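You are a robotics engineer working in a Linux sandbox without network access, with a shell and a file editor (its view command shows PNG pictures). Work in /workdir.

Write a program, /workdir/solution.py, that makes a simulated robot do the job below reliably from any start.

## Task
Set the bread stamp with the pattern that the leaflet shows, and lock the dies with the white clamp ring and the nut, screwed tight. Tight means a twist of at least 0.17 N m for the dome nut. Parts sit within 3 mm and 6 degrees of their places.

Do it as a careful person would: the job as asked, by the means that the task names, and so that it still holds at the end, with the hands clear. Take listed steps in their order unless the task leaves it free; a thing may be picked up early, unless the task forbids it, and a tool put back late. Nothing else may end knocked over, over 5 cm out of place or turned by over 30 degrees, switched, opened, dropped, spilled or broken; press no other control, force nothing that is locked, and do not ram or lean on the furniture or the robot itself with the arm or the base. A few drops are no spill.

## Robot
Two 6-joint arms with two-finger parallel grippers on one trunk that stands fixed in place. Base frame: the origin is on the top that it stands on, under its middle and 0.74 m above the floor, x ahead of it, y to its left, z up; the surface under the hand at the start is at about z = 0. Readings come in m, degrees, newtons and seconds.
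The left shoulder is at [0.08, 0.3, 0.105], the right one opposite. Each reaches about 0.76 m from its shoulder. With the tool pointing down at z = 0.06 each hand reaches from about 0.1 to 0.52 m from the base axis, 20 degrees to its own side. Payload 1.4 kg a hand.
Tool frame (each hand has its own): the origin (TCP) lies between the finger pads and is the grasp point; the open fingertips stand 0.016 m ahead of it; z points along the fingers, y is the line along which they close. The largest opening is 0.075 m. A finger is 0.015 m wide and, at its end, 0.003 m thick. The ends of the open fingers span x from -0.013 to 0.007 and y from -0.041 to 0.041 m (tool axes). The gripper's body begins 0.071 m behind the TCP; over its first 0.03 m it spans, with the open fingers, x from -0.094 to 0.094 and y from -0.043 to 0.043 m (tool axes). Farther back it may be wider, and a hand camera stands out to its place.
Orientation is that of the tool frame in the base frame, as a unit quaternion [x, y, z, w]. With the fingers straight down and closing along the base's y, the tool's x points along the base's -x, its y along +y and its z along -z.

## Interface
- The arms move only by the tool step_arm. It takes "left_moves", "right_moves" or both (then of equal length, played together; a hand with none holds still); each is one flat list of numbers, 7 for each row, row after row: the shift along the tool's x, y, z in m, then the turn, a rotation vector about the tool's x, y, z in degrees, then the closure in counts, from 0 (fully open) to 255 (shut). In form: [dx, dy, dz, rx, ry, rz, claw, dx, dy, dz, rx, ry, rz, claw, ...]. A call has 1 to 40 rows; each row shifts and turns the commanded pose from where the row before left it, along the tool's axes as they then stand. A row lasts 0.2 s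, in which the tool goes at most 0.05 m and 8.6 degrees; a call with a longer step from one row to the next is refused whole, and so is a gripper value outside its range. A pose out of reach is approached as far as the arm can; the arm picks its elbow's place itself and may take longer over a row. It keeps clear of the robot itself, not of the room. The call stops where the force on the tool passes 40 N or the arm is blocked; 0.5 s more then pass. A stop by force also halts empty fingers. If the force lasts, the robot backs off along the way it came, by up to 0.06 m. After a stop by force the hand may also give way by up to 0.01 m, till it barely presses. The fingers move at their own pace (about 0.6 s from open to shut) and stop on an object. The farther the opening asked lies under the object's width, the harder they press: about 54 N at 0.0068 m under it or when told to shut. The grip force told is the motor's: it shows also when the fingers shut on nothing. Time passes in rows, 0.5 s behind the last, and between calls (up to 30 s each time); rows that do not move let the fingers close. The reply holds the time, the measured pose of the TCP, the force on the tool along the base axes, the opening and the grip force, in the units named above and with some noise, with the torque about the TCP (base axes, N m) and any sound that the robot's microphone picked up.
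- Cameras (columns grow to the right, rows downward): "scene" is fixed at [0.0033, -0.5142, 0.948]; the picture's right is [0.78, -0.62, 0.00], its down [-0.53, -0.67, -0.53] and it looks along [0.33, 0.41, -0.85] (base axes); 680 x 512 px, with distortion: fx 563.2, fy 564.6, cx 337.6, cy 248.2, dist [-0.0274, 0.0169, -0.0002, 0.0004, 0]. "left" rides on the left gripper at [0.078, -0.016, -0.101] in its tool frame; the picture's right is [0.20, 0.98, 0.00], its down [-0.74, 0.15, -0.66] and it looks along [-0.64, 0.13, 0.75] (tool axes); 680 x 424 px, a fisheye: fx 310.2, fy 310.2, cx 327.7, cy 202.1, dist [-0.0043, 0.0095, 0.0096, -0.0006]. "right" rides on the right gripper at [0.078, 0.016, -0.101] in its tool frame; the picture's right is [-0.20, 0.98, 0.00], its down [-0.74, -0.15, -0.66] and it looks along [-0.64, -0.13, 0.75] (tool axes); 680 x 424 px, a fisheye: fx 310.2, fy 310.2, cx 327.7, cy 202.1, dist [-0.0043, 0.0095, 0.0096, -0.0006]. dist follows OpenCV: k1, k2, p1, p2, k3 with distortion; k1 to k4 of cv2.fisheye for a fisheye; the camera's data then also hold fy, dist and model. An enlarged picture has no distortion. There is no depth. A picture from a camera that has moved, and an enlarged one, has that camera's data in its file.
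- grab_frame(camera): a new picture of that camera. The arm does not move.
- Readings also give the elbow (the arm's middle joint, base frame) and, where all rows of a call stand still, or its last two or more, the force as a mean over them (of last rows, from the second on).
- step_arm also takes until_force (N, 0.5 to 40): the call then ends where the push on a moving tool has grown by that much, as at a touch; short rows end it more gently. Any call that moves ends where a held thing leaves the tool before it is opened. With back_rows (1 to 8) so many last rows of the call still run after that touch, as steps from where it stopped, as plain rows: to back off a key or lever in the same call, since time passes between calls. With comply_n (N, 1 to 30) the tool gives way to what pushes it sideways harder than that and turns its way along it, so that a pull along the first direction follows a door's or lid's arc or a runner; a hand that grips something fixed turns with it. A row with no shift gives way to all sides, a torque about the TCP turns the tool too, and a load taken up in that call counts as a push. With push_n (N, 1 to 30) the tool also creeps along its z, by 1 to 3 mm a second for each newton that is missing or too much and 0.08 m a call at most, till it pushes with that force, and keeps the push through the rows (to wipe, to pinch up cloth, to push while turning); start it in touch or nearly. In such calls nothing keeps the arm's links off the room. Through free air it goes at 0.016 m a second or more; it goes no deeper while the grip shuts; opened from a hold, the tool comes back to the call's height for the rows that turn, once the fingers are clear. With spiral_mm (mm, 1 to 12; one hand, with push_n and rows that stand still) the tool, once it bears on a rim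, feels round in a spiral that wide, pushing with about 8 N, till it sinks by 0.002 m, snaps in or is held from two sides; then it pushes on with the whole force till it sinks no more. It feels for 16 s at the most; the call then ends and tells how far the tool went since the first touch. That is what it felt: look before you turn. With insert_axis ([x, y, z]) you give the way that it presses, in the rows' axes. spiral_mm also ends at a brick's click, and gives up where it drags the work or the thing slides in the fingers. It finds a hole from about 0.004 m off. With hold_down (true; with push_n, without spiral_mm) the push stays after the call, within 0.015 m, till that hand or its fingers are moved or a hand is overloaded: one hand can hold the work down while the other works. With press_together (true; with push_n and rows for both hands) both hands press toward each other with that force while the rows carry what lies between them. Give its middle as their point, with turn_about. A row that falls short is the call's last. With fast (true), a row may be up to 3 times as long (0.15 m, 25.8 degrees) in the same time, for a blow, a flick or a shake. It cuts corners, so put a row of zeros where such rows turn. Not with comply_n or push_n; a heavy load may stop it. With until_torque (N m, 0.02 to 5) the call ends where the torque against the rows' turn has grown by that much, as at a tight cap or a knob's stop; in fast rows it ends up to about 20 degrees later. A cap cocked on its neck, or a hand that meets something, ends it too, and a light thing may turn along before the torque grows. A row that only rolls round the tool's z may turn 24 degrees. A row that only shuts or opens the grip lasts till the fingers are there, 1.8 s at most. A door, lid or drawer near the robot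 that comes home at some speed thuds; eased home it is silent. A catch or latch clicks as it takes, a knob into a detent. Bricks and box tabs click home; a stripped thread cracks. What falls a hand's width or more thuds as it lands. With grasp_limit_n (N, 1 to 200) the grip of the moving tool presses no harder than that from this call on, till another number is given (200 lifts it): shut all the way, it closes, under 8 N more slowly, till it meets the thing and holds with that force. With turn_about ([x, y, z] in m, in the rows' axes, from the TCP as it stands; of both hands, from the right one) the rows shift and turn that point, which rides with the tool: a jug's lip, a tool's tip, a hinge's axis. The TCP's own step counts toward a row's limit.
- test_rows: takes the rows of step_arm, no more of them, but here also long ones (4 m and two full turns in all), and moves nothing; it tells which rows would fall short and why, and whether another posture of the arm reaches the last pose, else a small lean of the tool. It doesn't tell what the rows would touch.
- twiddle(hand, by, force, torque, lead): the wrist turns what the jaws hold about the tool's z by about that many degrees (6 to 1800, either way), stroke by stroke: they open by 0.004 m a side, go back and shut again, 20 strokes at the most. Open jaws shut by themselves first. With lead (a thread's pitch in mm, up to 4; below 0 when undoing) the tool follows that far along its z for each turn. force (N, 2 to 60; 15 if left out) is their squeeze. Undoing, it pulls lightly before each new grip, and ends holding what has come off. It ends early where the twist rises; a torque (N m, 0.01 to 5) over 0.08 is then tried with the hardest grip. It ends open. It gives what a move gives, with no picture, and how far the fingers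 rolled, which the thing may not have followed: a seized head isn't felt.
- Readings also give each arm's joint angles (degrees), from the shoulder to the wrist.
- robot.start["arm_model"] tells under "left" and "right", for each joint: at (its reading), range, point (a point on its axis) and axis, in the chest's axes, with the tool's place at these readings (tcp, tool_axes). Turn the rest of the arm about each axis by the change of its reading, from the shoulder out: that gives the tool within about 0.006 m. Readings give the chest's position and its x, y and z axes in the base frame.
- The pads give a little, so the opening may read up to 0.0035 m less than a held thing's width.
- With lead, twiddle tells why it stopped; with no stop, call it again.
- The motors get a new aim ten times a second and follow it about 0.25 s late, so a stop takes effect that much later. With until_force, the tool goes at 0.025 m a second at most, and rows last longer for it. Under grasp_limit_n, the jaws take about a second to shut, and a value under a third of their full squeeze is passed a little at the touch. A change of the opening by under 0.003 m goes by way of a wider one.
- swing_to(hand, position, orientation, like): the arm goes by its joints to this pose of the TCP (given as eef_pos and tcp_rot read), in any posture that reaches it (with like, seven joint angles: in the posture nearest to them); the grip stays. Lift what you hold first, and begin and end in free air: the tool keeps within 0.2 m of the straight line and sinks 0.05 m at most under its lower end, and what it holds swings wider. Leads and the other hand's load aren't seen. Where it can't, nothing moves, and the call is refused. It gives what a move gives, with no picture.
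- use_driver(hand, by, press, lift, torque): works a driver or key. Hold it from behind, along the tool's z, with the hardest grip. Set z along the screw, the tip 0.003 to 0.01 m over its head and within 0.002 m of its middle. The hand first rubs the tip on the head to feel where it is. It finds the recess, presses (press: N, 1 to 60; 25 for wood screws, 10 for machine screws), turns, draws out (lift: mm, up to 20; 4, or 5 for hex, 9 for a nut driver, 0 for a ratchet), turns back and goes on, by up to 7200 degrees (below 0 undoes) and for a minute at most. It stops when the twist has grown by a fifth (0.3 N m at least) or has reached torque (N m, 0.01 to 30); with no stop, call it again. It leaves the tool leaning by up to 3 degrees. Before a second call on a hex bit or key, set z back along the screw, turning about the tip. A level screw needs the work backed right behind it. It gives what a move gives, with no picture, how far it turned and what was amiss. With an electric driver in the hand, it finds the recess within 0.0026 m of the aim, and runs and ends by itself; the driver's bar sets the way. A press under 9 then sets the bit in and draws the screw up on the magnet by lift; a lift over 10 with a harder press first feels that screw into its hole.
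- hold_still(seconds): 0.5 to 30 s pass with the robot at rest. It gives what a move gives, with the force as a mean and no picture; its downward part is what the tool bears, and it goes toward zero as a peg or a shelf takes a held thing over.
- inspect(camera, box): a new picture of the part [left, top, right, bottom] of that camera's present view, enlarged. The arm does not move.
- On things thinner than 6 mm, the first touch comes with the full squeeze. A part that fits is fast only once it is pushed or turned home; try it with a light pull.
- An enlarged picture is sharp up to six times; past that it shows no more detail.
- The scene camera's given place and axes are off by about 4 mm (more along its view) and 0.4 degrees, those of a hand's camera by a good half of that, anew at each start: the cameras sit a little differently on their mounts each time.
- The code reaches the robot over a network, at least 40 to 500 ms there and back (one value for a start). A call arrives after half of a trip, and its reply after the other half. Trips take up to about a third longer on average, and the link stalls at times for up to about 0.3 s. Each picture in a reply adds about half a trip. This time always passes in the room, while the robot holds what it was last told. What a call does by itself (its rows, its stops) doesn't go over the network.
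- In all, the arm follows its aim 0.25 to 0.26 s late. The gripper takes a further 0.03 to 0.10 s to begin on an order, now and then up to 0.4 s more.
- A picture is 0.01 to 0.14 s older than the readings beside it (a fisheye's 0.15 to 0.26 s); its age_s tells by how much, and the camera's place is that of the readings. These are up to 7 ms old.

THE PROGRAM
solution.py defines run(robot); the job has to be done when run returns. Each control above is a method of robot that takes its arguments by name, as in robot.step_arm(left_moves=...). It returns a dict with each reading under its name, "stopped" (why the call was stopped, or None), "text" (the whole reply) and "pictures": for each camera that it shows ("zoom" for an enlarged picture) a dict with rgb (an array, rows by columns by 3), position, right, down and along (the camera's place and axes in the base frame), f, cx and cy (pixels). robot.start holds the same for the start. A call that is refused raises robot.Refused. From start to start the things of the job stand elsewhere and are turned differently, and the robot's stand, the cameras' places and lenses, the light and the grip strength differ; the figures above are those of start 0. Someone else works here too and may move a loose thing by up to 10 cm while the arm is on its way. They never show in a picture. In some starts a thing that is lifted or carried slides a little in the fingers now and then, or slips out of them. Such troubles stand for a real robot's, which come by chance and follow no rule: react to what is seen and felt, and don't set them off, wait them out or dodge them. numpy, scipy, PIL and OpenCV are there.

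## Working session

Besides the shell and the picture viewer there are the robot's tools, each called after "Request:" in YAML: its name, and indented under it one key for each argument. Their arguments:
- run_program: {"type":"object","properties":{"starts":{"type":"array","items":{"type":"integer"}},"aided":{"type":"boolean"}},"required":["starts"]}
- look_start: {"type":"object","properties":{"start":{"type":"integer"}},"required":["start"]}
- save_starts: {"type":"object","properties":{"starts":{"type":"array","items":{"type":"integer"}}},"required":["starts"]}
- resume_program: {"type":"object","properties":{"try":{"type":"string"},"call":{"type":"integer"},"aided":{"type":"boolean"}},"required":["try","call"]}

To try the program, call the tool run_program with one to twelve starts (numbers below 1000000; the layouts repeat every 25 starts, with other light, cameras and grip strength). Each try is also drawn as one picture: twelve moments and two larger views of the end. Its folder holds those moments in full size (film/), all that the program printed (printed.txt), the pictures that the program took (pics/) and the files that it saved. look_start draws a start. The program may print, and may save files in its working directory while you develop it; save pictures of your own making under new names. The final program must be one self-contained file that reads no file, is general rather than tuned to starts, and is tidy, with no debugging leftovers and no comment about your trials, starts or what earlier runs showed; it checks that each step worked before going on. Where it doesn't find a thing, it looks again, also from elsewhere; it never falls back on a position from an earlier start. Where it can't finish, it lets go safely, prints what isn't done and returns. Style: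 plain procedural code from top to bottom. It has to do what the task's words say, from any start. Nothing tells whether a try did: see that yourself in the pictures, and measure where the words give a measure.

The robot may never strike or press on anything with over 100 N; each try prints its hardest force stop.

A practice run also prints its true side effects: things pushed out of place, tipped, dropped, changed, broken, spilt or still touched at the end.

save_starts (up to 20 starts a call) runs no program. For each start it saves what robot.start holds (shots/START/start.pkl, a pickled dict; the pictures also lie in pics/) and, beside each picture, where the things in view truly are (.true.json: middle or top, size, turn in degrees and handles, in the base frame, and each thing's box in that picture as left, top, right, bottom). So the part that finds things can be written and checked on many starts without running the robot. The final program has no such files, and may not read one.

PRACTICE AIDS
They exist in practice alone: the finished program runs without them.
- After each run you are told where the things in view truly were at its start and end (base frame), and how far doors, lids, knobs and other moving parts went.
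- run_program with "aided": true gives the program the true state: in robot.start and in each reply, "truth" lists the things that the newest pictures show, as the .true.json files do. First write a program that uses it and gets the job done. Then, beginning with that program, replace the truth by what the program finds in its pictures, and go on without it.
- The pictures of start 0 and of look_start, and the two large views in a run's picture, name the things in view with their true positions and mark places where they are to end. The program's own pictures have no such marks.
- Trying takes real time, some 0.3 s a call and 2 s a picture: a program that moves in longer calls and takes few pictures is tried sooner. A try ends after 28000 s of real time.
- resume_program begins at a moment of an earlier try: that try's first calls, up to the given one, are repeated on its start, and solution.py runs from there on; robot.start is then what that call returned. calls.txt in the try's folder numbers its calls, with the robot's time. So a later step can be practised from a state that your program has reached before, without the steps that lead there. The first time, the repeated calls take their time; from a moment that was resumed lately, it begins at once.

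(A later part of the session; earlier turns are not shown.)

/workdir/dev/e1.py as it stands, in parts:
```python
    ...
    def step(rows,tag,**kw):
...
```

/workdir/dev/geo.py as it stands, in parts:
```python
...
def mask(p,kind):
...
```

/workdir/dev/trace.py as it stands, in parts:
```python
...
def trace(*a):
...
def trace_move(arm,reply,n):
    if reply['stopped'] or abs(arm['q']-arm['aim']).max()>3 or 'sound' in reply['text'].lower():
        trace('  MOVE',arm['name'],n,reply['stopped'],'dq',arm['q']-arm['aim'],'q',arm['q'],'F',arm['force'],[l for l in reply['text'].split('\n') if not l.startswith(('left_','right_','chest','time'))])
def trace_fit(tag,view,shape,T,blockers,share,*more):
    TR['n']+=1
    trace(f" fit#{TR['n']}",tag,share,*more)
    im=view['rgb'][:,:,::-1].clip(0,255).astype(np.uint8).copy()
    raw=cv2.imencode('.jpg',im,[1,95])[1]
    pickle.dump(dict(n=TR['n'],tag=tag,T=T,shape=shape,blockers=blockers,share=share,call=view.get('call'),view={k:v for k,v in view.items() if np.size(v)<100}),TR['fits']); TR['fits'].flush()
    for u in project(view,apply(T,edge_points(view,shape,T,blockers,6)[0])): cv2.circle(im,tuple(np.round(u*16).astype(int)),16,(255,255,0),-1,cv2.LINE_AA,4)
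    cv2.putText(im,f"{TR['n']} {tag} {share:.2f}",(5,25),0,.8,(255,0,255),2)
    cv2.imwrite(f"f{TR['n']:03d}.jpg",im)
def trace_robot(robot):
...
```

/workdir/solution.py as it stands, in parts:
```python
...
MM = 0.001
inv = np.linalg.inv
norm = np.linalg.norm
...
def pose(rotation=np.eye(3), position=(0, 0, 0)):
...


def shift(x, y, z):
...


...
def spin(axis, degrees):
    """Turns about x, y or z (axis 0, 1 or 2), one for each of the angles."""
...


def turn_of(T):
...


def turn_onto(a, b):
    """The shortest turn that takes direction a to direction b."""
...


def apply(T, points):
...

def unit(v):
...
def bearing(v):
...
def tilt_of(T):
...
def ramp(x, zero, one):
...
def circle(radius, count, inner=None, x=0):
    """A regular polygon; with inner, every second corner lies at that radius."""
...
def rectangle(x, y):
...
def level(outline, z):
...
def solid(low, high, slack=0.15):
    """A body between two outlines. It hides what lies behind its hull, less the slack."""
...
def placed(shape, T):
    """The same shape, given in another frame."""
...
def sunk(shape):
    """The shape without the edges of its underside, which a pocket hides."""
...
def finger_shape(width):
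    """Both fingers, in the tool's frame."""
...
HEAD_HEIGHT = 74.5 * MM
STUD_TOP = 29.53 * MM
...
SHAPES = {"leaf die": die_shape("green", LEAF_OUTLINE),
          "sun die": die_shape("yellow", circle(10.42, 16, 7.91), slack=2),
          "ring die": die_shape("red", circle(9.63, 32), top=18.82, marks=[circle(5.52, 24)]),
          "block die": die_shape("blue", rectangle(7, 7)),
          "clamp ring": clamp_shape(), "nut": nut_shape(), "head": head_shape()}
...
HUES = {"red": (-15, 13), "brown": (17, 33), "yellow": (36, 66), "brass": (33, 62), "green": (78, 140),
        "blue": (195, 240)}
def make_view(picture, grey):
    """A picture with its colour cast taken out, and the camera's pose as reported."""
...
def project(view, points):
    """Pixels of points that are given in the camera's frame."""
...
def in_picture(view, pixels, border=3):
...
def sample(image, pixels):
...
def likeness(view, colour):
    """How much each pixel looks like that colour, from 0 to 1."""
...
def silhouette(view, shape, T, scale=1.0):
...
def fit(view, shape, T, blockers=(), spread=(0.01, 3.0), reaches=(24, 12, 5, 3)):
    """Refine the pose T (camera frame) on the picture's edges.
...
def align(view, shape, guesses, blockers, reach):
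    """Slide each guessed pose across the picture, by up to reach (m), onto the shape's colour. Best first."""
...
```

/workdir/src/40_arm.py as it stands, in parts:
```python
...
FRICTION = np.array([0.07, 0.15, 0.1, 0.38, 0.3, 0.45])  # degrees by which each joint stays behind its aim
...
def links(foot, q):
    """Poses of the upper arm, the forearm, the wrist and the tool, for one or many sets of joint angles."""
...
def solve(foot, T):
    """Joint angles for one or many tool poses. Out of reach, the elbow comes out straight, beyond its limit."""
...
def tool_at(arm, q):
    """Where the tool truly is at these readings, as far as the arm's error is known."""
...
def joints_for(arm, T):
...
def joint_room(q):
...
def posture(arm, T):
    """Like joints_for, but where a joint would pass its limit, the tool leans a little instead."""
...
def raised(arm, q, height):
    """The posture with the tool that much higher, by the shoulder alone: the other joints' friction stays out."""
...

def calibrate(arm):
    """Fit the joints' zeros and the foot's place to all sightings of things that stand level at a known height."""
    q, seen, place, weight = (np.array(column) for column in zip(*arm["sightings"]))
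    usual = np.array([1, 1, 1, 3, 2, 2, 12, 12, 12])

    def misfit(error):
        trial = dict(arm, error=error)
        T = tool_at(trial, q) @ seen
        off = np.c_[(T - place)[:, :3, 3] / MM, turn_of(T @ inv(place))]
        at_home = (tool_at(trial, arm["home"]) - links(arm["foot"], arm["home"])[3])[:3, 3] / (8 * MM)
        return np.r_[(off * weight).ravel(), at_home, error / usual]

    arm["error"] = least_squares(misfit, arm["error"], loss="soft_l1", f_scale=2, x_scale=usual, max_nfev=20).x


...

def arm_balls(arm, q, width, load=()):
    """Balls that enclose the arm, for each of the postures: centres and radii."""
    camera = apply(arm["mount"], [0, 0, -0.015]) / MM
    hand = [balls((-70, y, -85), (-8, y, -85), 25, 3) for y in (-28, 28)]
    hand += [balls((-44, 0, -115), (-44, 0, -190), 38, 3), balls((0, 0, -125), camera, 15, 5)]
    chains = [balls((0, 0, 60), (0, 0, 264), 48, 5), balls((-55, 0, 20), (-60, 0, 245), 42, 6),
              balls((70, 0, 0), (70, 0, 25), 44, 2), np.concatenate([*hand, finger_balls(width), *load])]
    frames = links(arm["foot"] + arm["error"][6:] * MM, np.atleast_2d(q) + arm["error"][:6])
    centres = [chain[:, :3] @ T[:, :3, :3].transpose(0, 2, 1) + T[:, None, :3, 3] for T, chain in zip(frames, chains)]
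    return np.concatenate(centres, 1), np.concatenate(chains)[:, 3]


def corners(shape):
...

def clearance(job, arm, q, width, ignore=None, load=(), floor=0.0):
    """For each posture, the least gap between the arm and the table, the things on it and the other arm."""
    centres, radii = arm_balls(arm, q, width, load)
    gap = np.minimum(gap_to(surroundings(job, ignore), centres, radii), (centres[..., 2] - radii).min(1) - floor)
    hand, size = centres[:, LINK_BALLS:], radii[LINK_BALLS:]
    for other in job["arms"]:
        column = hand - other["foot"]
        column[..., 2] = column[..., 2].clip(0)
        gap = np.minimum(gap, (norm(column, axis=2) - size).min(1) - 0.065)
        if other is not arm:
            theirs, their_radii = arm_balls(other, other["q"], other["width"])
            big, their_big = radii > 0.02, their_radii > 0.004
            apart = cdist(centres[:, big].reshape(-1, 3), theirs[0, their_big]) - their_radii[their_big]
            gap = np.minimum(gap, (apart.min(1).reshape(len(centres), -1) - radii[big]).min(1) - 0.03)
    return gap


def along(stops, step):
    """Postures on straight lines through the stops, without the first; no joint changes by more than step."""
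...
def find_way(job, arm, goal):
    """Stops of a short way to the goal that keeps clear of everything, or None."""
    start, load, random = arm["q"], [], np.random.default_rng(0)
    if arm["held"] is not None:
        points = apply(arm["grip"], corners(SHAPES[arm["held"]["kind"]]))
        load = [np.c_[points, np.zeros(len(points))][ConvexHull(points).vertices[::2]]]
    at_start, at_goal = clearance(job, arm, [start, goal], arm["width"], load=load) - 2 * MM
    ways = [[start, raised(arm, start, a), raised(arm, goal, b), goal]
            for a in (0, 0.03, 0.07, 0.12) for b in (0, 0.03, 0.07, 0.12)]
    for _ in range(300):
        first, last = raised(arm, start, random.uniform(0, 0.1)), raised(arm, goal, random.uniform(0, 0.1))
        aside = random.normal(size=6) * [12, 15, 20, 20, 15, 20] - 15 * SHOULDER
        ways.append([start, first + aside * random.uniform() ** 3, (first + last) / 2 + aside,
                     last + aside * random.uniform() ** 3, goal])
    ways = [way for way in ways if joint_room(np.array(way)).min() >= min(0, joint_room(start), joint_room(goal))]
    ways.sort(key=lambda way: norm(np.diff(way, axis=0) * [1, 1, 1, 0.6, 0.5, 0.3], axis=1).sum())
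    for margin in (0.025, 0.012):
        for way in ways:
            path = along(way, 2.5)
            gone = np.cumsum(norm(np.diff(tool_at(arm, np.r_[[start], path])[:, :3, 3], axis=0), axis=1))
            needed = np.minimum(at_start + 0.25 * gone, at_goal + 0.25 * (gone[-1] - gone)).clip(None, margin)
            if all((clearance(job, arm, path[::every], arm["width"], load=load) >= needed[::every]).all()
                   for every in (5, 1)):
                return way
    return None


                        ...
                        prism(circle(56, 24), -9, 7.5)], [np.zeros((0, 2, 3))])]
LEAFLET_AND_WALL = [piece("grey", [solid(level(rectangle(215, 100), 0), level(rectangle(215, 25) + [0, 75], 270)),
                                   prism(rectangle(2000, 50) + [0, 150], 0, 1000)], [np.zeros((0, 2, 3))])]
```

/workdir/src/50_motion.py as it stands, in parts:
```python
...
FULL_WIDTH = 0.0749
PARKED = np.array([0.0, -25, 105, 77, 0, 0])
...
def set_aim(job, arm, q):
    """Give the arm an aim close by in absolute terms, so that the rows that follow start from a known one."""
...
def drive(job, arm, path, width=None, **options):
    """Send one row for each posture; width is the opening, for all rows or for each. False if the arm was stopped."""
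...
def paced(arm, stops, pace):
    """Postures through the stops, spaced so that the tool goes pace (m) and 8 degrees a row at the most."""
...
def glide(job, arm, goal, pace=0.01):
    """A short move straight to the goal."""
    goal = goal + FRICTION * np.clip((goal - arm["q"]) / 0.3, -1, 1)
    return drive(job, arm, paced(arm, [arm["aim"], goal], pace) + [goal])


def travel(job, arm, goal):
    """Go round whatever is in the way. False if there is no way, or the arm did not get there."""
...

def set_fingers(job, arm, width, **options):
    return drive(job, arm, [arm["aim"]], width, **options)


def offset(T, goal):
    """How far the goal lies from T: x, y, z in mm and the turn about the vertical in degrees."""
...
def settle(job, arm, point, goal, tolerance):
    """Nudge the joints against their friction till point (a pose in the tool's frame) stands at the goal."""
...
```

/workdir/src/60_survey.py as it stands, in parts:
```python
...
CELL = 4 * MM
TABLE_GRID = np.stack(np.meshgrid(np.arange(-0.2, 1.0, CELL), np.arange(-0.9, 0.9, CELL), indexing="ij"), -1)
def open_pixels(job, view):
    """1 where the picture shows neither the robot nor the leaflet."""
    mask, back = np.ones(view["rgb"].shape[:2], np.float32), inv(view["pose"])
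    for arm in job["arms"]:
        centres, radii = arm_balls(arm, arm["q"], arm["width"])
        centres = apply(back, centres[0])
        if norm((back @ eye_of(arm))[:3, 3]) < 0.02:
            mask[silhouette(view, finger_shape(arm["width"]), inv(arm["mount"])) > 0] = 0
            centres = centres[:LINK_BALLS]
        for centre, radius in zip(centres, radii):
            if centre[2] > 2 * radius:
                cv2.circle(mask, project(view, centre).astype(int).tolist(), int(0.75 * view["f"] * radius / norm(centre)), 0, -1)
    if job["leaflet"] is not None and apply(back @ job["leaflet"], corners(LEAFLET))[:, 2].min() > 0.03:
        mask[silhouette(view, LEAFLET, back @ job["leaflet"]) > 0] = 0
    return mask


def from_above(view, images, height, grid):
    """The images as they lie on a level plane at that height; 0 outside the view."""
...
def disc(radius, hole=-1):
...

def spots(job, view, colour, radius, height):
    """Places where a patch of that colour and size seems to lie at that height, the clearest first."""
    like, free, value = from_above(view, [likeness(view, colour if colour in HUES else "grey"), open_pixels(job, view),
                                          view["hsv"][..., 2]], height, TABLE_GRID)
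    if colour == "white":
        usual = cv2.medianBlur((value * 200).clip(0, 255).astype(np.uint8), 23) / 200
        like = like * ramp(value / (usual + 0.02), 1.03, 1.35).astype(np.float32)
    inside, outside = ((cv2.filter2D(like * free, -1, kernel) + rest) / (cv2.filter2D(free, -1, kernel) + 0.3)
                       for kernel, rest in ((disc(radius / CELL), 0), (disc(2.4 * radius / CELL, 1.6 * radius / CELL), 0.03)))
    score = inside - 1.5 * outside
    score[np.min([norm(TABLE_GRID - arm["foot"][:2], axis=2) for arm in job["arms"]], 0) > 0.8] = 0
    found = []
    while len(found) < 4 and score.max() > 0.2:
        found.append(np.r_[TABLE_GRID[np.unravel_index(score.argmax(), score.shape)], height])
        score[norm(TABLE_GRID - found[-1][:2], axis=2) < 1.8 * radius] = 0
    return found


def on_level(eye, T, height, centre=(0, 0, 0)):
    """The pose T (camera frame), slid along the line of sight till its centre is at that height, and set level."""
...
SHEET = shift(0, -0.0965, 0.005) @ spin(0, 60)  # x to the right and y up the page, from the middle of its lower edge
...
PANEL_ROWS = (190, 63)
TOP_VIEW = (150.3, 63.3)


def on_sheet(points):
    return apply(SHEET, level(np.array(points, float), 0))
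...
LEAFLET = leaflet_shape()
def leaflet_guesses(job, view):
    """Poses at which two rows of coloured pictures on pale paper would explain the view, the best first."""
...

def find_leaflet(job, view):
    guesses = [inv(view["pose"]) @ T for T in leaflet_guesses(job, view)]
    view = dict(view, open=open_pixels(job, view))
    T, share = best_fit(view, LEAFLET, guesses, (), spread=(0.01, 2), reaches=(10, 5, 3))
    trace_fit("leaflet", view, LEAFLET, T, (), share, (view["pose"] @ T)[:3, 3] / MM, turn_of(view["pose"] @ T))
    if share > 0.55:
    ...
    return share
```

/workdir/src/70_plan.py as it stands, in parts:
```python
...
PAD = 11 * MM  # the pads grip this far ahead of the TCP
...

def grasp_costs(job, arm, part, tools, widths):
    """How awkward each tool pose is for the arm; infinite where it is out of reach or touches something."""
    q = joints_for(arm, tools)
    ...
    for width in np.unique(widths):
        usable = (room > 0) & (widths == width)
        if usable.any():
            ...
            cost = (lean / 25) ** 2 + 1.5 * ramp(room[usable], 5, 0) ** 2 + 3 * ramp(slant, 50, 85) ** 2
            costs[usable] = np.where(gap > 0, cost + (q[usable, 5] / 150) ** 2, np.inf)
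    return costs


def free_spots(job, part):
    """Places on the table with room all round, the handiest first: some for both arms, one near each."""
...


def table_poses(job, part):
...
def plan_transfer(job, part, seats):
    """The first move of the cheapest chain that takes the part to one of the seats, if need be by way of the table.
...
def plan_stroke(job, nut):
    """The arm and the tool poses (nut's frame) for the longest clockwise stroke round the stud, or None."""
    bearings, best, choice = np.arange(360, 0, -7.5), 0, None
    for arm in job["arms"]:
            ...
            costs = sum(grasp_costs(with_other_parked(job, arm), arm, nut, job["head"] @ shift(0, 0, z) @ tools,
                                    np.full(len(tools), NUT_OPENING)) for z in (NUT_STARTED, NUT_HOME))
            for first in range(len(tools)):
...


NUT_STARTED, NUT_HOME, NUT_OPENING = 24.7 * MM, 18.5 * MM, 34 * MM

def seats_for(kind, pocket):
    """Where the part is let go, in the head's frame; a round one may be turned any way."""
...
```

```bash
cd /workdir; cat > src/55_look.py <<'E'
# ---------------------------------------------------------------- looking

PERIOD = {"clamp ring": 22.5, "nut": 18}  # degrees after which a round part looks the same
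FOUND = 0.55  # the share of a shape's edges that a picture has to show
MIDDLE = np.array([0, 0, 8 * MM])


def grey_of(picture):
    """The camera's colour cast, from the picture's greyer pixels."""
    rgb = picture["rgb"].reshape(-1, 3)[::7] + 1.0
    tints = (rgb / rgb.mean(1, keepdims=True))[rgb.max(1) < 245]
    evenness = tints.min(1) / tints.max(1)
    return np.median(tints[evenness >= min(0.72, np.percentile(evenness, 70))], 0)


def around(centre, radius):
    return centre + radius * np.r_[np.eye(3), -np.eye(3)]


def eye_of(camera):
    return camera["pose"] if camera["name"] == "scene" else tool_at(camera, camera["q"]) @ camera["mount"]


def look(job, camera, points=None):
    """A whole picture, or an enlarged one of the points as far as they lie in view. An arm stands for its camera."""
    name, lens, box = camera["name"], camera["lens"], np.zeros((2, 2))
    if points is not None:
        pixels = project(lens, apply(inv(eye_of(camera)), points))
        box = np.array([pixels.min(0) - 6, pixels.max(0) + 6]).clip(0, np.array(lens["rgb"].shape[1::-1]) - 1)
    if (box[1] - box[0]).min() > 16:
        picture = job["robot"].inspect(camera=name, box=box.astype(int).ravel().tolist())["pictures"]["zoom"]
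    else:
        picture = job["robot"].grab_frame(camera=name)["pictures"][name]
    view = make_view(picture, camera["grey"])
    if name != "scene":
        camera["q"] = solve(camera["foot"], view["pose"] @ inv(camera["told_mount"]))
    return dict(view, pose=eye_of(camera))


def fingers_in_view(camera):
    return [] if camera["name"] == "scene" else [(finger_shape(camera["width"]), inv(camera["mount"]), 1.2 * MM)]


def shape_of(part):
    return sunk(SHAPES[part["kind"]]) if part["state"] == "set" and part["kind"] not in PERIOD else SHAPES[part["kind"]]


def blockers_near(job, camera, place, ignore=None):
    """What may hide a part at that place: the fingers, the head and the parts next to it."""
    things = [(SHAPES["head"], job["head"])]
    things += [(SHAPES[part["kind"]], part["pose"]) for part in job["parts"]
               if part is not ignore and part["state"] != "held" and norm(part["pose"][:3, 3] - place) < 0.08]
    return fingers_in_view(camera) + [(shape, inv(eye_of(camera)) @ T, 0.0) for shape, T in things]


def best_fit(view, shape, guesses, blockers, good=0.85, **options):
    best = guesses[0], 0.0
    for guess in guesses:
        best = max(best, fit(view, shape, guess, blockers, **options), key=lambda result: result[1])
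        if best[1] > good:
            break
    return best


def find_fingers(job, arm):
    """Measure how the camera sits on the hand, by the outline of the open fingers. Returns the share found, too."""
    view = look(job, arm, apply(tool_at(arm, arm["q"]), around([0, 0, -0.005], 0.05)))
    T, share = fit(view, finger_shape(arm["width"]), inv(arm["told_mount"]), (), (3 * MM, 0.2))
    trace_fit("fingers", view, finger_shape(arm["width"]), T, (), share, (arm["told_mount"] @ T)[:3, 3] / MM)
    return inv(T), share


def note_sighting(arm, seen, place, weight):
    """Use a thing's pose in the camera's frame to learn the arm's error."""
    others = [old for old in arm["sightings"] if abs(old[0] - arm["q"]).max() > 4 or norm((old[2] - place)[:3, 3]) > 0.02]
    arm["sightings"] = others + [(arm["q"], seen, place, weight)]
    calibrate(arm)


def see_head(job, arm, sure=True, learn=True):
    """The head's pose as this hand sees it, or None."""
    view = look(job, arm, apply(job["head"], level(circle(60 if sure else 100, 12), 5)))
    blockers, guess = fingers_in_view(arm), inv(view["pose"]) @ job["head"]
    if arm["held"] is not None:
        blockers.append((SHAPES[arm["held"]["kind"]], inv(arm["mount"]) @ arm["grip"], 1 * MM))
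    on_head = [(shape_of(part), inv(job["head"]) @ part["pose"]) for part in job["parts"] if part["state"] == "set"]
    whole, shape = sum((placed(*thing) for thing in on_head), SHAPES["head"]), SHAPES["head"]
    T, share = fit(view, whole, guess, blockers, (0.005, 1.5))
    if share < 0.7 or not sure:
        slid = align(view, shape, [guess], blockers, 0.015 if sure else 0.05)[0]
        T, share = best_fit(view, whole, [T] + [slid @ spin(2, a) for a in (0, -6, 6)], blockers)
    blockers += [(other, T @ place, 0.5 * MM) for other, place in on_head]
    T, share = fit(view, shape, T, blockers, (0.003, 0.5), (5, 3))
    trace_fit("head", view, shape, T, blockers, share, offset(job["head"], view["pose"] @ T), tilt_of(view["pose"] @ T))
    if share < FOUND:
        return None
    if learn:
        note_sighting(arm, T, job["head"], [0.8, 0.8, 1, 1.5, 1.5, 1])
    return eye_of(arm) @ T


def resting_poses(kind):
    """The ways in which the part can lie on a level surface, upright first."""
    downs = [(0, 0, -1), (1e-6, 0, 1), (1, 0, 0)]
    if kind not in PERIOD:
        downs += [(-0.5, 0.866, 0), (-0.5, -0.866, 0)]
    turns = [turn_onto(down, (0, 0, -1)) @ shift(*-MIDDLE) for down in downs]
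    return [shift(0, 0, -apply(T, hull_of(kind))[:, 2].min()) @ T for T in turns]


def hull_of(kind):
    points = corners(SHAPES[kind])
    if kind == "nut":
        points = np.r_[points, level(circle(7, 12), 0), level(circle(6, 12), 20)]
    return points[ConvexHull(points).vertices]


def stands_upright(T):
    return tilt_of(T) < 6 and abs(T[2, 3]) < 4.5 * MM


def recognise(view, kind, place, blockers, reach, known=()):
    """The pose (camera frame) and share of a part that rests near the place, however it lies there."""
    shape, back = SHAPES[kind], inv(view["pose"])
    upright, *other_ways = resting_poses(kind)
    headings = np.arange(0, PERIOD[kind], PERIOD[kind] / 3) if kind in PERIOD else np.arange(0, 360, 12)
    guesses = align(view, shape, back @ shift(*place) @ spin(2, headings) @ upright, blockers, reach)
    best = best_fit(view, shape, [back @ T for T in known] + guesses[:5], blockers)
    if best[1] < 0.75 or tilt_of(view["pose"] @ best[0]) > 6:
        for way in other_ways:
            guesses = align(view, shape, back @ shift(*place) @ spin(2, np.arange(0, 360, 15)) @ way, blockers, reach)
            T, share = best_fit(view, shape, guesses[:3], blockers, spread=(0.01, 8))
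            if share > best[1] + 0.08:
                best = T, share
    return best


def see_part(job, arm, part, reach):
    """Measure a part that lies within reach (m) of where it was last seen. False if it is not there."""
    kind, middle = part["kind"], apply(part["pose"], MIDDLE)
    view = look(job, arm, around(middle, abs(hull_of(kind)).max() + reach))
    blockers, foot = blockers_near(job, arm, middle, part), apply(part["pose"], hull_of(kind))[:, 2].min()
    T, share = recognise(view, kind, (*middle[:2], foot), blockers, reach, [part["pose"]])
    seen = view["pose"] @ T
    trace_fit(kind, view, SHAPES[kind], T, blockers, share, offset(part["pose"], seen), tilt_of(seen))
    if share < FOUND:
        return False
    if stands_upright(seen) and abs(apply(inv(job["head"]), seen[:3, 3])[:2]).max() > 0.07:
        trust = 0.4 if kind == "nut" else 1
        note_sighting(arm, T, shift(*seen[:2, 3], 0) @ spin(2, bearing(seen[:, 0])), [0, 0, trust, trust, trust, 0])
    part["pose"] = eye_of(arm) @ T
    return True


def see_held(job, arm):
    """Measure how the part sits between the fingers. False if it is not there."""
    if arm["width"] < 4 * MM:
        return False
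    kind, shape = arm["held"]["kind"], SHAPES[arm["held"]["kind"]]
    view = look(job, arm, around(apply(tool_at(arm, arm["q"]) @ arm["grip"], MIDDLE), abs(hull_of(kind)).max() + 0.008))
    blockers, back = fingers_in_view(arm), inv(arm["mount"])
    guesses = list(back @ arm["grip"] @ spin(2, np.array([0, -1, 1]) * PERIOD.get(kind, 24) / 3))
    T, share = best_fit(view, shape, guesses, blockers, good=0.78, spread=(0.003, 3))
    if share < 0.72:
        slipped = [back @ shift(0, 0, PAD) @ spin(1, pitch) @ shift(0, 0, -PAD) @ arm["grip"] @ spin(2, heading)
                   for pitch in (0, -12, 12, -25, 25, -40, 40) for heading in (0, -7, 7, -15, 15, -30, 30)]
        T, share = best_fit(view, shape, [T] + align(view, shape, slipped, blockers, 0.01)[:6], blockers, spread=(0.005, 6))
    trace_fit("held " + kind, view, shape, T, blockers, share, (arm["mount"] @ T - arm["grip"])[:3, 3] / MM, turn_of(arm["mount"] @ T @ inv(arm["grip"])))
    if share > FOUND:
        arm["grip"] = arm["mount"] @ T
    return share > FOUND


def see_on_head(job, arm, part):
    """The head's pose and the part's pose in the head's frame, as this hand sees them; None for what is not seen."""
    head = see_head(job, arm)
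    if head is None:
        return None, None
    kind, expected = part["kind"], head @ inv(job["head"]) @ part["pose"]
    view = look(job, arm, around(apply(expected, MIDDLE), abs(hull_of(kind)).max() + 0.008))
    blockers = blockers_near(job, arm, expected[:3, 3], part)
    guesses = inv(view["pose"]) @ expected @ spin(2, np.array([0, -1, 1]) * PERIOD.get(kind, 9) / 3)
    T, share = best_fit(view, shape_of(part), guesses, blockers, spread=(0.002, 2))
    seen = inv(head) @ view["pose"] @ T
    trace_fit("set " + kind, view, shape_of(part), T, blockers, share, offset(inv(head) @ expected, seen), tilt_of(seen))
    return head, seen if share > FOUND else None


def go_and_face(job, arm, target, distance, facing=(0, 0, 1), avoid=()):
    """Bring the hand's camera to a clear view of the target, from about that distance and side.

    avoid lists postures that were tried before. False if the arm finds no such place.
    """
    make_room_for(job, arm)
    random, count = np.random.default_rng(len(avoid)), 2500
    lean, sway, roll, stretch = random.uniform([-30, -45, -90, 1], [100, 45, 90, 2], (count, 4)).T
    ray = unit(np.array([0.02, 0, 0.016]) - arm["mount"][:3, 3])
    tools = spin(2, bearing(target - arm["foot"])) @ spin(1, -lean) @ spin(0, sway) @ spin(2, roll) @ spin(1, 180)
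    sight = tools[:, :3, :3] @ ray
    tools[:, :3, 3] = target - sight * (distance * stretch)[:, None] - tools[:, :3, :3] @ arm["mount"][:3, 3]
    q = joints_for(arm, tools)
    cost = 4 * (sight @ facing) + 2 * stretch + abs(q - arm["q"]).sum(1) / 300
    cost += sum(3 * ramp(abs(q - old).max(1), 70, 0) for old in avoid)
    best = [i for i in np.argsort(cost) if joint_room(q[i]) > 2][:400]
    if not best:
        return False
    if arm["asked_width"] < FULL_WIDTH:
        set_fingers(job, arm, FULL_WIDTH)
    clear = np.array(best)[clearance(job, arm, q[best], FULL_WIDTH) > (0.025 if arm["sightings"] else 0.049)]
    return any(travel(job, arm, q[i]) for i in clear[:3])


E
python - <<'E'
s=open('src/40_arm.py').read()
s=s.replace("T = tool_at(trial, q) @ seen",'T = tool_at(trial, q) @ arm["mount"] @ seen').replace("[1, 1, 1, 3, 2, 2, 12, 12, 12]","[0.7, 0.7, 0.7, 3, 2, 2, 30, 30, 12]").replace('[:3, 3] / (8 * MM)','[:3, 3] / MM').replace("at_home, error / usual","at_home / [20, 20, 8], error / usual")
s=s.replace('''        at_home = (tool_at(trial, arm["home"]) - links(arm["foot"], arm["home"])[3])[:3, 3] / MM\n''','').replace("at_home / [20","error_at_home(trial) / MM / [20")
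s=s.replace('''def calibrate(arm):''','''def error_at_home(arm):
    return (tool_at(arm, arm["home"]) - links(arm["foot"], arm["home"])[3])[:3, 3]


def calibrate(arm):''')
s=s.replace('''        points = apply(arm["grip"], corners(SHAPES[arm["held"]["kind"]]))
        load = [np.c_[points, np.zeros(len(points))][ConvexHull(points).vertices[::2]]]''','''        points = apply(arm["grip"], hull_of(arm["held"]["kind"]))
        load = [np.c_[points, np.zeros(len(points))]]''')
s=s.replace(", load=(), floor=0.0)",", load=())").replace(".min(1) - floor)",".min(1))")
s=s.replace("solid(level(rectangle(215, 100), 0), level(rectangle(215, 25) + [0, 75], 270))","solid(level(rectangle(220, 105), 0), level(rectangle(220, 28) + [0, 77], 272))")
open('src/40_arm.py','w').write(s)
s=open('src/50_motion.py').read()
s=s.replace('''def set_fingers''','''def park(job, arm):
    return abs(arm["q"] - PARKED).max() < 4 or travel(job, arm, PARKED)


def make_room_for(job, arm):
    for other in job["arms"]:
        if other is not arm:
            park(job, other)


def lift(job, arm, height):
    return glide(job, arm, raised(arm, arm["q"], height))


def set_fingers''')
s=s.replace('''    goal = goal + FRICTION * np.clip((goal - arm["q"]) / 0.3, -1, 1)\n''','''    goal = np.where(goal == arm["q"], arm["aim"], goal + FRICTION * np.clip((goal - arm["q"]) / 0.3, -1, 1))\n''')
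s=s.replace('''"""A short move straight to the goal."""''','''"""A short move straight to the goal. Joints that are there already keep their aim."""''')
open('src/50_motion.py','w').write(s)
s=open('src/60_survey.py').read()
s=s.replace("int(0.75 * view","int(0.85 * view")
s=s.replace('''    inside, outside = ((cv2.filter2D(like * free, -1, kernel) + rest) / (cv2.filter2D(free, -1, kernel) + 0.3)
                       for kernel, rest in ((disc(radius / CELL), 0), (disc(2.4 * radius / CELL, 1.6 * radius / CELL), 0.03)))
    score = inside - 1.5 * outside
    score[np.min([norm(TABLE_GRID - arm["foot"][:2], axis=2) for arm in job["arms"]], 0) > 0.8] = 0
    found = []
    while len(found) < 4 and score.max() > 0.2:''','''    inside = cv2.filter2D(like * free, -1, disc(radius / CELL)) / (cv2.filter2D(free, -1, disc(radius / CELL)) + 0.3)
    score = inside - 1.5 * cv2.filter2D(like * (free if colour in HUES else 1), -1, disc(2.4 * radius / CELL, 1.6 * radius / CELL))
    score[norm(TABLE_GRID - centre[:2], axis=2) > within] = 0
    found = []
    while len(found) < 4 and score.max() > 0.15:''')
s=s.replace("def spots(job, view, colour, radius, height):","def spots(job, view, colour, radius, height, centre, within):").replace('"""Places where a patch','"""Places within that distance of centre where a patch').replace(" seems to lie at that height, the clearest first."," lies at that height, the clearest first.")
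s=s.replace('''    like, free, value = from_above(view, [likeness(view, colour if colour in HUES else "grey"), open_pixels(job, view),
                                          view["hsv"][..., 2]], height, TABLE_GRID)''','''    free, back = open_pixels(job, view), inv(view["pose"])
    known = [(SHAPES[part["kind"]], part["pose"]) for part in job["parts"] if part["state"] == "set"]
    for shape, T in known + [(LEAFLET, job["leaflet"])]:
        if T is not None and apply(back @ T, corners(shape))[:, 2].min() > 0.02:
            free[silhouette(view, shape, back @ T) > 0] = 0
    images = [likeness(view, colour if colour in HUES else "grey"), free, view["hsv"][..., 2]]
    like, free, value = from_above(view, images, height, TABLE_GRID)''')
s=s.replace('''    if job["leaflet"] is not None and apply(back @ job["leaflet"], corners(LEAFLET))[:, 2].min() > 0.03:
        mask[silhouette(view, LEAFLET, back @ job["leaflet"]) > 0] = 0
''','').replace("shows neither the robot nor the leaflet","does not show the robot")
s=s[:s.index("def find_leaflet")]+'''def find_leaflet(job, camera):
    view = look(job, camera)
    view["open"] = open_pixels(job, view)
    guesses = [inv(view["pose"]) @ T for T in leaflet_guesses(job, view)]
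    T, share = best_fit(view, LEAFLET, guesses, (), spread=(0.01, 2), reaches=(10, 5, 3))
    trace_fit("leaflet", view, LEAFLET, T, (), share, (view["pose"] @ T)[:3, 3] / MM, turn_of(view["pose"] @ T))
    if share > 0.45:
        read_leaflet(job, camera, view["pose"] @ T)


def read_leaflet(job, camera, guess):
    """Measure the leaflet's pose, and read the dies that it shows: six in the top view, and one for each step."""
    view = look(job, camera, apply(guess, corners(LEAFLET)))
    view["open"] = open_pixels(job, view)
    T, share = fit(view, LEAFLET, inv(view["pose"]) @ guess, (), (0.01, 2), (16, 8, 4, 3))
    trace_fit("page", view, LEAFLET, T, (), share, (view["pose"] @ T)[:3, 3] / MM, turn_of(view["pose"] @ T))
    if share < 0.5:
        return
    job["leaflet"] = on_level(view["pose"], T, 0.13, (0, -0.02, 0.13))
    for index, centre in enumerate(np.r_[circle(29, 6) + TOP_VIEW, STEP_ICONS]):
        pixels = project(view, apply(T, on_sheet(np.r_[circle(2, 6), circle(5, 12)] + centre)))[None]
        shares = [sample(likeness(view, SHAPES[kind][0]["colour"]), pixels).mean() for kind in DIES]
        if in_picture(view, pixels).all() and sample(view["open"], pixels).min() > 0.5 and 2 * max(shares) - sum(shares) > 0.6:
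            job["printed"][index] = DIES[np.argmax(shares)]
    trace("printed", job["printed"])


# ---------------------------------------------------------------- the first look round

def find_head(job, camera):
    for place in spots(job, look(job, camera), "brown", 0.05, HEAD_HEIGHT + 0.004, np.array([0.3, 0]), 0.5):
        view = look(job, camera, around(place, 0.1))
        view["open"], shape = open_pixels(job, view), SHAPES["head"]
        slid = align(view, shape, [inv(view["pose"]) @ shift(*place[:2], HEAD_HEIGHT)], (), 0.04)[0]
        T, share = best_fit(view, shape, slid @ spin(2, np.arange(0, 60, 7.5)), (), good=1)
        trace_fit("find head", view, shape, T, (), share, (view["pose"] @ T)[:3, 3] / MM, turn_of(view["pose"] @ T))
        if share > FOUND and tilt_of(view["pose"] @ T) < 10:
            job["head"] = on_level(view["pose"], T, HEAD_HEIGHT)
            return


def find_head_and_leaflet(job):
    """Use the scene camera, before and after the arms draw back, and then the hands' cameras as they pan."""
    scene = job["scene"]
    pans = [(arm, side * np.sign(arm["foot"][1])) for side in (-35, -10, -60) for arm in job["arms"]]
    for index, (camera, pan) in enumerate([(scene, 0), (scene, 0), *pans]):
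        if index:
            make_room_for(job, camera)
        if pan and not travel(job, camera, PARKED + [pan, 0, 0, 0, 0, 0]):
            continue
        if job["leaflet"] is None or None in job["printed"] and not pan:
            find_leaflet(job, camera)
        if job["head"] is None and index:
            find_head(job, camera)
        if job["head"] is not None and job["leaflet"] is not None:
            turned = bearing((inv(job["head"]) @ job["leaflet"])[:, 0])
            job["head"] = job["head"] @ spin(2, 60 * round(turned / 60))
            return True
    return False


def learn_arm(job, arm):
    """Look at the head from several sides, to learn the camera's seat and the error of the arm's readings."""
    tried, clearest = [], 0.5
    while len(arm["sightings"]) < 3 and len(tried) < 6 and go_and_face(job, arm, job["head"][:3, 3], 0.2, avoid=tried):
        tried.append(arm["q"])
        if clearest < 0.85:
            mount, share = find_fingers(job, arm)
            if share > clearest:
                arm["mount"], clearest = mount, share
        see_head(job, arm, sure=False)
    trace("error", arm["name"], arm["error"], error_at_home(arm) / MM)
    return len(arm["sightings"]) > 1


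def agree_on_origin(job):
    """The arms know better than the scene camera where the base is: move all that is known to suit them."""
    change = shift(*-np.mean([error_at_home(arm)[:2] for arm in job["arms"]], 0), 0)
    job.update(head=change @ job["head"], leaflet=change @ job["leaflet"])
    job["scene"]["pose"] = change @ job["scene"]["pose"]
    for arm in job["arms"]:
        arm["sightings"] = [(q, seen, change @ place, weight) for q, seen, place, weight in arm["sightings"]]
        calibrate(arm)
    job["table"] += [job["head"][:2, 3], job["leaflet"][:2, 3]]


def read_steps(job):
    """What goes where, in the leaflet's order: (kind, pocket) for the dies, then clamp ring and nut. Or None."""
    tried = []
    for arm in job["arms"] * 3:
        if None in job["printed"]:
            page = job["leaflet"] @ SHEET
            if go_and_face(job, arm, apply(page, [0.08, 0.15, 0]), 0.28, page[:3, 2], tried):
                tried.append(arm["q"])
                read_leaflet(job, arm, job["leaflet"])
    pattern, order = job["printed"][:6], job["printed"][6:]
    if None in pattern:
        return None
    pockets = sorted(range(6), key=lambda pocket: (order + pattern).index(pattern[pocket]))
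    return [(pattern[pocket], pocket) for pocket in pockets] + [("clamp ring", None), ("nut", None)]


# ---------------------------------------------------------------- finding the parts

def count_of(job, kind):
    return sum(part["kind"] == kind for part in job["parts"])


def scan(job, camera, wanted):
    """Add the parts that this camera shows to those known, till there are as many of each kind as wanted."""
    wide, centre = look(job, camera), job["head"][:3, 3]
    for kind, number in wanted.items():
        colour, radius = SHAPES[kind][0]["colour"], 0.012 if kind == "nut" else 0.018
        places = spots(job, wide, colour, radius, 0.01, centre, 0.65)
        if job["handled"] and camera["name"] != "scene":
            places = spots(job, wide, colour, radius, HEAD_HEIGHT + 0.018, centre, 0.06)[:2] + places
        for place in places:
            if count_of(job, kind) >= number or any(norm(apply(part["pose"], MIDDLE) - place) < 0.025
                                                    for part in job["parts"] if part["state"] == "loose"):
                continue
            view = look(job, camera, around(place, 0.05))
            blockers = blockers_near(job, camera, place)
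            T, share = recognise(view, kind, place - [0, 0, 0.01], blockers, 0.02)
            seen, coloured = view["pose"] @ T, likeness(view, colour)[silhouette(view, SHAPES[kind], T) > 0]
            trace_fit("scan " + kind, view, SHAPES[kind], T, blockers, share, seen[:3, 3] / MM, bearing(seen[:, 0]), tilt_of(seen), coloured.mean() if share else 0)
            if share > FOUND and coloured.mean() > 0.3:
                if camera["name"] == "scene" and tilt_of(seen) < 15:
                    seen = on_level(view["pose"], T, MIDDLE[2], MIDDLE)
                if all(norm((part["pose"] - seen)[:3, 3]) > 0.008 for part in job["parts"]):
                    job["parts"].append(dict(kind=kind, pose=seen, state="loose", failed=[]))
                    job["table"].append(seen[:2, 3])


def search(job, kind, near=None):
    """Look for one more part of that kind: near a place if there is one, from the scene camera, then all round."""
    wanted, centre = {kind: count_of(job, kind) + 1}, job["head"][:3, 3]
    all_round = [centre, *apply(job["head"], level(circle(280, 8)[[0, 4, 6, 7, 5, 1, 3]], -74))]
    tried = []
    for place in [near, None, near, near] * (near is not None) + [None] + all_round:
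        if place is None:
            make_room_for(job, job["scene"])
            scan(job, job["scene"], wanted)
        else:
            arm = min(job["arms"], key=lambda arm: norm(arm["foot"] - place))
            if go_and_face(job, arm, place, 0.27, avoid=tried[-2:]):
                tried.append(arm["q"])
                scan(job, arm, wanted)
        if count_of(job, kind) == wanted[kind]:
            return True
    return False


def find_again(job, part, near):
    trace("LOST", part["kind"], near / MM)
    job["parts"] = [other for other in job["parts"] if other is not part]
    search(job, part["kind"], near)


'''
s=s.replace("TOP_VIEW = (150.3, 63.3)\n",'TOP_VIEW = (150.3, 63.3)\nSTEP_ICONS = [(-14, 255), (85.7, 253), (187, 255)]\nDIES = ("leaf die", "sun die", "ring die", "block die")\n')
open('src/60_survey.py','w').write(s)
s=open('src/70_plan.py').read()
s=s.replace("def grasp_costs(job, arm, part, tools, widths):","def grasp_costs(job, arm, part, tools, widths, least_gap=0.0):").replace("usable = (room > 0)","usable = (room > -1e-3)").replace("gap > 0, cost","gap > least_gap, cost")
s=s.replace("np.full(len(tools), NUT_OPENING)","NUT_OPENING")
s=s.replace('''def free_spots''','''def lenient_costs(job, arm, part, tools, width):
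    """Like grasp_costs, but a pose counts as reached if the tool gets within a few degrees of it."""
    reached = tool_at(arm, posture(arm, tools))
    miss = norm(turn_of(reached @ inv(tools)), axis=1) / 4 + norm((reached - tools)[:, :3, 3], axis=1) / (3 * MM)
    return np.where(miss < 1, 2 * miss + grasp_costs(job, arm, part, reached, width, -2 * MM), np.inf)


def free_spots''')
open('src/70_plan.py','w').write(s)
E
cat > src/80_work.py <<'E'
# ---------------------------------------------------------------- taking a part and setting it down

def held_pose(arm):
    return tool_at(arm, arm["q"]) @ arm["grip"]


def pick(job, plan):
    """Take the part with the planned grasp. False if it lay otherwise than planned, or did not come along."""
    part, arm, grasp, planned = plan["part"], plan["arm"], plan["grasp"], plan["part"]["pose"]
    make_room_for(job, arm)
    q = posture(arm, planned @ grasp)
    roomy = [extra for extra in (22 * MM, 16 * MM) if clearance(job, arm, q, plan["width"] + extra, part) > 2 * MM]
    set_fingers(job, arm, plan["width"] + max(roomy, default=10 * MM))
    if not travel(job, arm, raised(arm, q, 0.04)):
        part["failed"].append(plan["number"])
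        return False
    for reach, next_height in ((0.03, 6 * MM), (0.008, 0), (0.008, 0)):
        if not see_part(job, arm, part, reach):
            lift(job, arm, 0.04)
            find_again(job, part, part["pose"][:3, 3])
            return False
        change = inv(planned) @ part["pose"]
        if (norm(change[:3, 3]) > 0.02 or norm(turn_of(change)) > 12
                or np.isinf(lenient_costs(job, arm, part, (part["pose"] @ grasp)[None], arm["width"]))):
            trace("replan")
            lift(job, arm, 0.04 * (next_height == 0))
            return False
        if next_height:
            glide(job, arm, raised(arm, posture(arm, part["pose"] @ grasp), 0.025))
            glide(job, arm, raised(arm, posture(arm, part["pose"] @ grasp), next_height))
        else:
            settle(job, arm, shift(0, 0, PAD), part["pose"] @ grasp @ shift(0, 0, PAD), 0.7 * MM)
    grip = inv(tool_at(arm, arm["q"])) @ part["pose"]
    set_fingers(job, arm, 0, grasp_limit_n=200)
    trace("closed", arm["width"] / MM, plan["width"] / MM)
    arm.update(held=part, grip=grip)
    part["state"], job["handled"] = "held", True
    lift(job, arm, 0.03)
    if see_held(job, arm):
        return True
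    part["failed"].append(plan["number"])
    if arm["width"] > 4 * MM:
        lift(job, arm, -0.029)
    let_go(job, arm)
    return False


def let_go(job, arm, opening=12 * MM):
    """Open the fingers and draw back. If the part has already left them, find it again."""
    part, gone = arm["held"], arm["width"] < 4 * MM
    part.update(pose=held_pose(arm), state="loose")
    arm["held"] = None
    set_fingers(job, arm, arm["width"] + opening)
    lift(job, arm, 0.04)
    if gone:
        place = part["pose"][:3, 3]
        find_again(job, part, np.r_[place[:2], HEAD_HEIGHT * (norm((place - job["head"][:3, 3])[:2]) < 0.06)])
    return not gone


def put_down(job, arm, wanted):
    """Set the held part on the table, in the wanted pose if the arm gets there, or else wherever it can."""
    part = arm["held"]
    for _ in range(3):
        poses = np.array([wanted] * (wanted is not None) + table_poses(job, part))
        costs = lenient_costs(job, arm, part, poses @ inv(arm["grip"]), arm["width"] + 12 * MM)
        costs[0] -= 100 * (wanted is not None)
        if np.isinf(costs.min()):
            # No way to set it level: lower it as it hangs.
            poses = np.array([shift(*spot, 0) @ pose(held_pose(arm)[:3, :3]) for spot in free_spots(job, part)])
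            poses[:, 2, 3] = -apply(poses[0], hull_of(part["kind"]))[:, 2].min()
            costs = norm((poses - held_pose(arm))[:, :3, 3], axis=1)
        goal, before = poses[np.argmin(costs)], arm["grip"]
        arrived = travel(job, arm, raised(arm, posture(arm, goal @ inv(arm["grip"])), 0.03))
        if not see_held(job, arm) or arrived and norm(turn_of(arm["grip"] @ inv(before))) < 8:
            break
        wanted = wanted if arrived else None
    if arm["width"] > 4 * MM:
        drop = apply(held_pose(arm), hull_of(part["kind"]))[:, 2].min() + 0.5 * MM
        drive(job, arm, paced(arm, [arm["aim"], raised(arm, arm["aim"], drop)], 0.005), until_force=12)
    if let_go(job, arm):
        part["failed"] = []
        if not see_part(job, arm, part, 0.02):
            find_again(job, part, part["pose"][:3, 3])


def line_up(job, arm, seats):
    """Hold the part just over its seat, in line with it. Returns the head's pose and that seat, or None."""
    entry, hover = (STUD_TOP - 1 * MM, STUD_TOP + 5 * MM) if arm["held"]["kind"] in PERIOD else (5 * MM, 13 * MM)
    head = job["head"]
    for attempt in range(9):
        costs = lenient_costs(job, arm, arm["held"], job["head"] @ seats @ inv(arm["grip"]), arm["width"] + 6 * MM)
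        if np.isinf(costs.min()):
            return None
        q = posture(arm, head @ shift(0, 0, entry - seats[0, 2, 3]) @ seats @ inv(arm["grip"]))
        best = np.argmin(costs + abs(q - arm["q"]).max(1) * (0.3 if attempt else 0.003))
        over = raised(arm, q[best], hover - entry)
        goal = tool_at(arm, over) @ arm["grip"]
        off, lean = offset(held_pose(arm), goal), tilt_of(inv(goal) @ held_pose(arm))
        trace("  off", off, lean)
        if attempt and norm(off[:2]) < 0.45 + 0.06 * attempt and abs(off[2]) < 4 and lean < 2.5 and (
                abs(off[3]) < 1.2 or len(seats) > 1):
            return head, seats[best]
        if not attempt or norm(off[:2]) > 8 or max(lean, abs(off[3])) > 10:
            if not travel(job, arm, raised(arm, q[best], 0.042 - entry)):
                return None
        elif abs(off[2]) > 8 or lean > 2.5:
            glide(job, arm, raised(arm, over, 2 * MM))
        else:
            settle(job, arm, arm["grip"], goal, 0.35 * MM)
        head = see_head(job, arm) if see_held(job, arm) else None
        if head is None:
            return None
    return None


def insert(job, arm, seats):
    """Lower the held part into its seat. False if it does not go down; it is then held clear of the head."""
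    for _ in range(3):
        found = line_up(job, arm, seats)
        if found is None:
            break
        head, seat = found
        height = (inv(head @ seat) @ held_pose(arm))[2, 3]
        glide(job, arm, raised(arm, arm["q"], -height - 2 * MM * (arm["held"]["kind"] != "clamp ring")), 0.003)
        seen = see_head(job, arm, learn=False)
        left = inv((head if seen is None else seen) @ seat) @ held_pose(arm)
        trace("  down", left[:3, 3] / MM, turn_of(left), arm["force"])
        if left[2, 3] < (2.5 * MM if len(seats) > 1 else 1.5 * MM) or arm["width"] < 4 * MM:
            return arm["width"] > 4 * MM
        lift(job, arm, height - left[2, 3])
    lift(job, arm, 0.02)
    return False


def is_seated(job, arm, part, seat):
    """Check a part that was let go over its seat, if need be from a second side. If it is not in, it counts as loose."""
    kind = part["kind"]
    rest = shift(0, 0, CLAMP_HOME) if kind == "clamp ring" else seat
    part.update(pose=job["head"] @ rest, state="set")
    for second_look in (False, True):
        if second_look:
            go_and_face(job, arm, part["pose"][:3, 3], 0.17, avoid=[arm["q"]])
        seen = see_on_head(job, arm, part)[1]
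        if seen is not None:
            off = offset(rest, seen)
            if norm(off[:2]) < 2 and off[2] < 1.8 and tilt_of(seen) < (6 if kind == "nut" else 3.5):
                part["pose"] = job["head"] @ (shift(0, 0, rest[2, 3]) @ spin(2, bearing(seen[:, 0])) if kind in PERIOD else rest)
                return True
    part["state"] = "loose"
    if seen is None:
        find_again(job, part, job["head"][:3, 3])
    else:
        part["pose"] = job["head"] @ seen
    return False


def set_part(job, kind, pocket):
    """Bring a part of that kind to its seat on the head. Returns the part, or None."""
    seats = seats_for(kind, pocket)
    for _ in range(16):
        loose = [part for part in job["parts"] if part["kind"] == kind and part["state"] == "loose"]
        if not loose:
            if not search(job, kind):
                return None
            continue
        in_the_way = [part for part in loose if part["pose"][2, 3] > 0.05]
        plan = min((plan_transfer(job, part, seats) for part in in_the_way or loose), key=lambda plan: plan["cost"])
        part, arm = plan["part"], plan["arm"]
        trace("PLAN", kind, pocket, arm["name"], plan["cost"], "lean", 180 - tilt_of(plan["grasp"]), part["pose"][:3, 3] / MM, "relay" if plan["stop"] is not None else "")
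        if np.isinf(plan["cost"]):
            find_again(job, part, part["pose"][:3, 3])
        elif pick(job, plan):
            if plan["stop"] is None and insert(job, arm, seats):
                if let_go(job, arm, 7 * MM) and is_seated(job, arm, part, seats[0]):
                    return part
            elif arm["width"] > 4 * MM:
                put_down(job, arm, plan["stop"])
                part["failed"] += [plan["number"]] * (plan["stop"] is None)
            else:
                let_go(job, arm)
    return None


# ---------------------------------------------------------------- screwing the nut down

PITCH = 1 * MM
TWIST = 0.32  # N m beyond the wrist's friction; well over the 0.17 N m that count as tight


def stroke_postures(arm, head, height, tools):
    sinking = np.array([shift(0, 0, height - PITCH * STROKE_STEP / 360 * k) for k in range(len(tools))])
    return posture(arm, head @ sinking @ tools)


def tighten(job, arm, path, friction):
    """Turn on in small steps with the hardest grip. True once the nut bears the twist."""
    set_fingers(job, arm, 0, grasp_limit_n=200)
    for q in along(path, 4.5):
        drive(job, arm, [q, q, q, q])
        trace("  twist", arm["moment"][2] * 100, arm["width"] / MM, (arm["q"] - arm["aim"])[5])
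        if arm["moment"][2] > friction + TWIST:
            drive(job, arm, [q] * 6)
            if arm["moment"][2] > friction + 0.9 * TWIST:
                drive(job, arm, [arm["q"]])
                return True
    return False


def screw_down(job, nut):
    """Turn the nut stroke by stroke till it bears on the clamp ring, then tighten it. False if that fails."""
    choice = plan_stroke(job, nut)
    if choice is None:
        return False
    (arm, tools), head, height = choice, job["head"], (inv(job["head"]) @ nut["pose"])[2, 3]
    trace("STROKE", arm["name"], len(tools), 180 - tilt_of(tools[0]))
    make_room_for(job, arm)
    set_fingers(job, arm, NUT_OPENING)
    if not travel(job, arm, raised(arm, stroke_postures(arm, head, height, tools)[0], 0.03)):
        return False
    drag, resists, tight, turned = [], False, False, 0
    while not tight and turned < 14 * 360:
        for _ in range(1 if turned else 2):
            head, seen = see_on_head(job, arm, nut)
            if seen is None or norm(seen[:2, 3]) > 3 * MM:
                lift(job, arm, 0.04)
                return False
            height = np.clip(seen[2, 3], NUT_HOME, STUD_TOP)
            nut["pose"] = job["head"] @ shift(0, 0, height)
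            path = stroke_postures(arm, head, height, tools)
            glide(job, arm, path[0])
        if resists and height < NUT_HOME + 1.5 * MM:
            tight = tighten(job, arm, path, np.clip(np.median(drag or [0.1]), 0.03, 0.25))
        else:
            set_fingers(job, arm, 0, grasp_limit_n=20)
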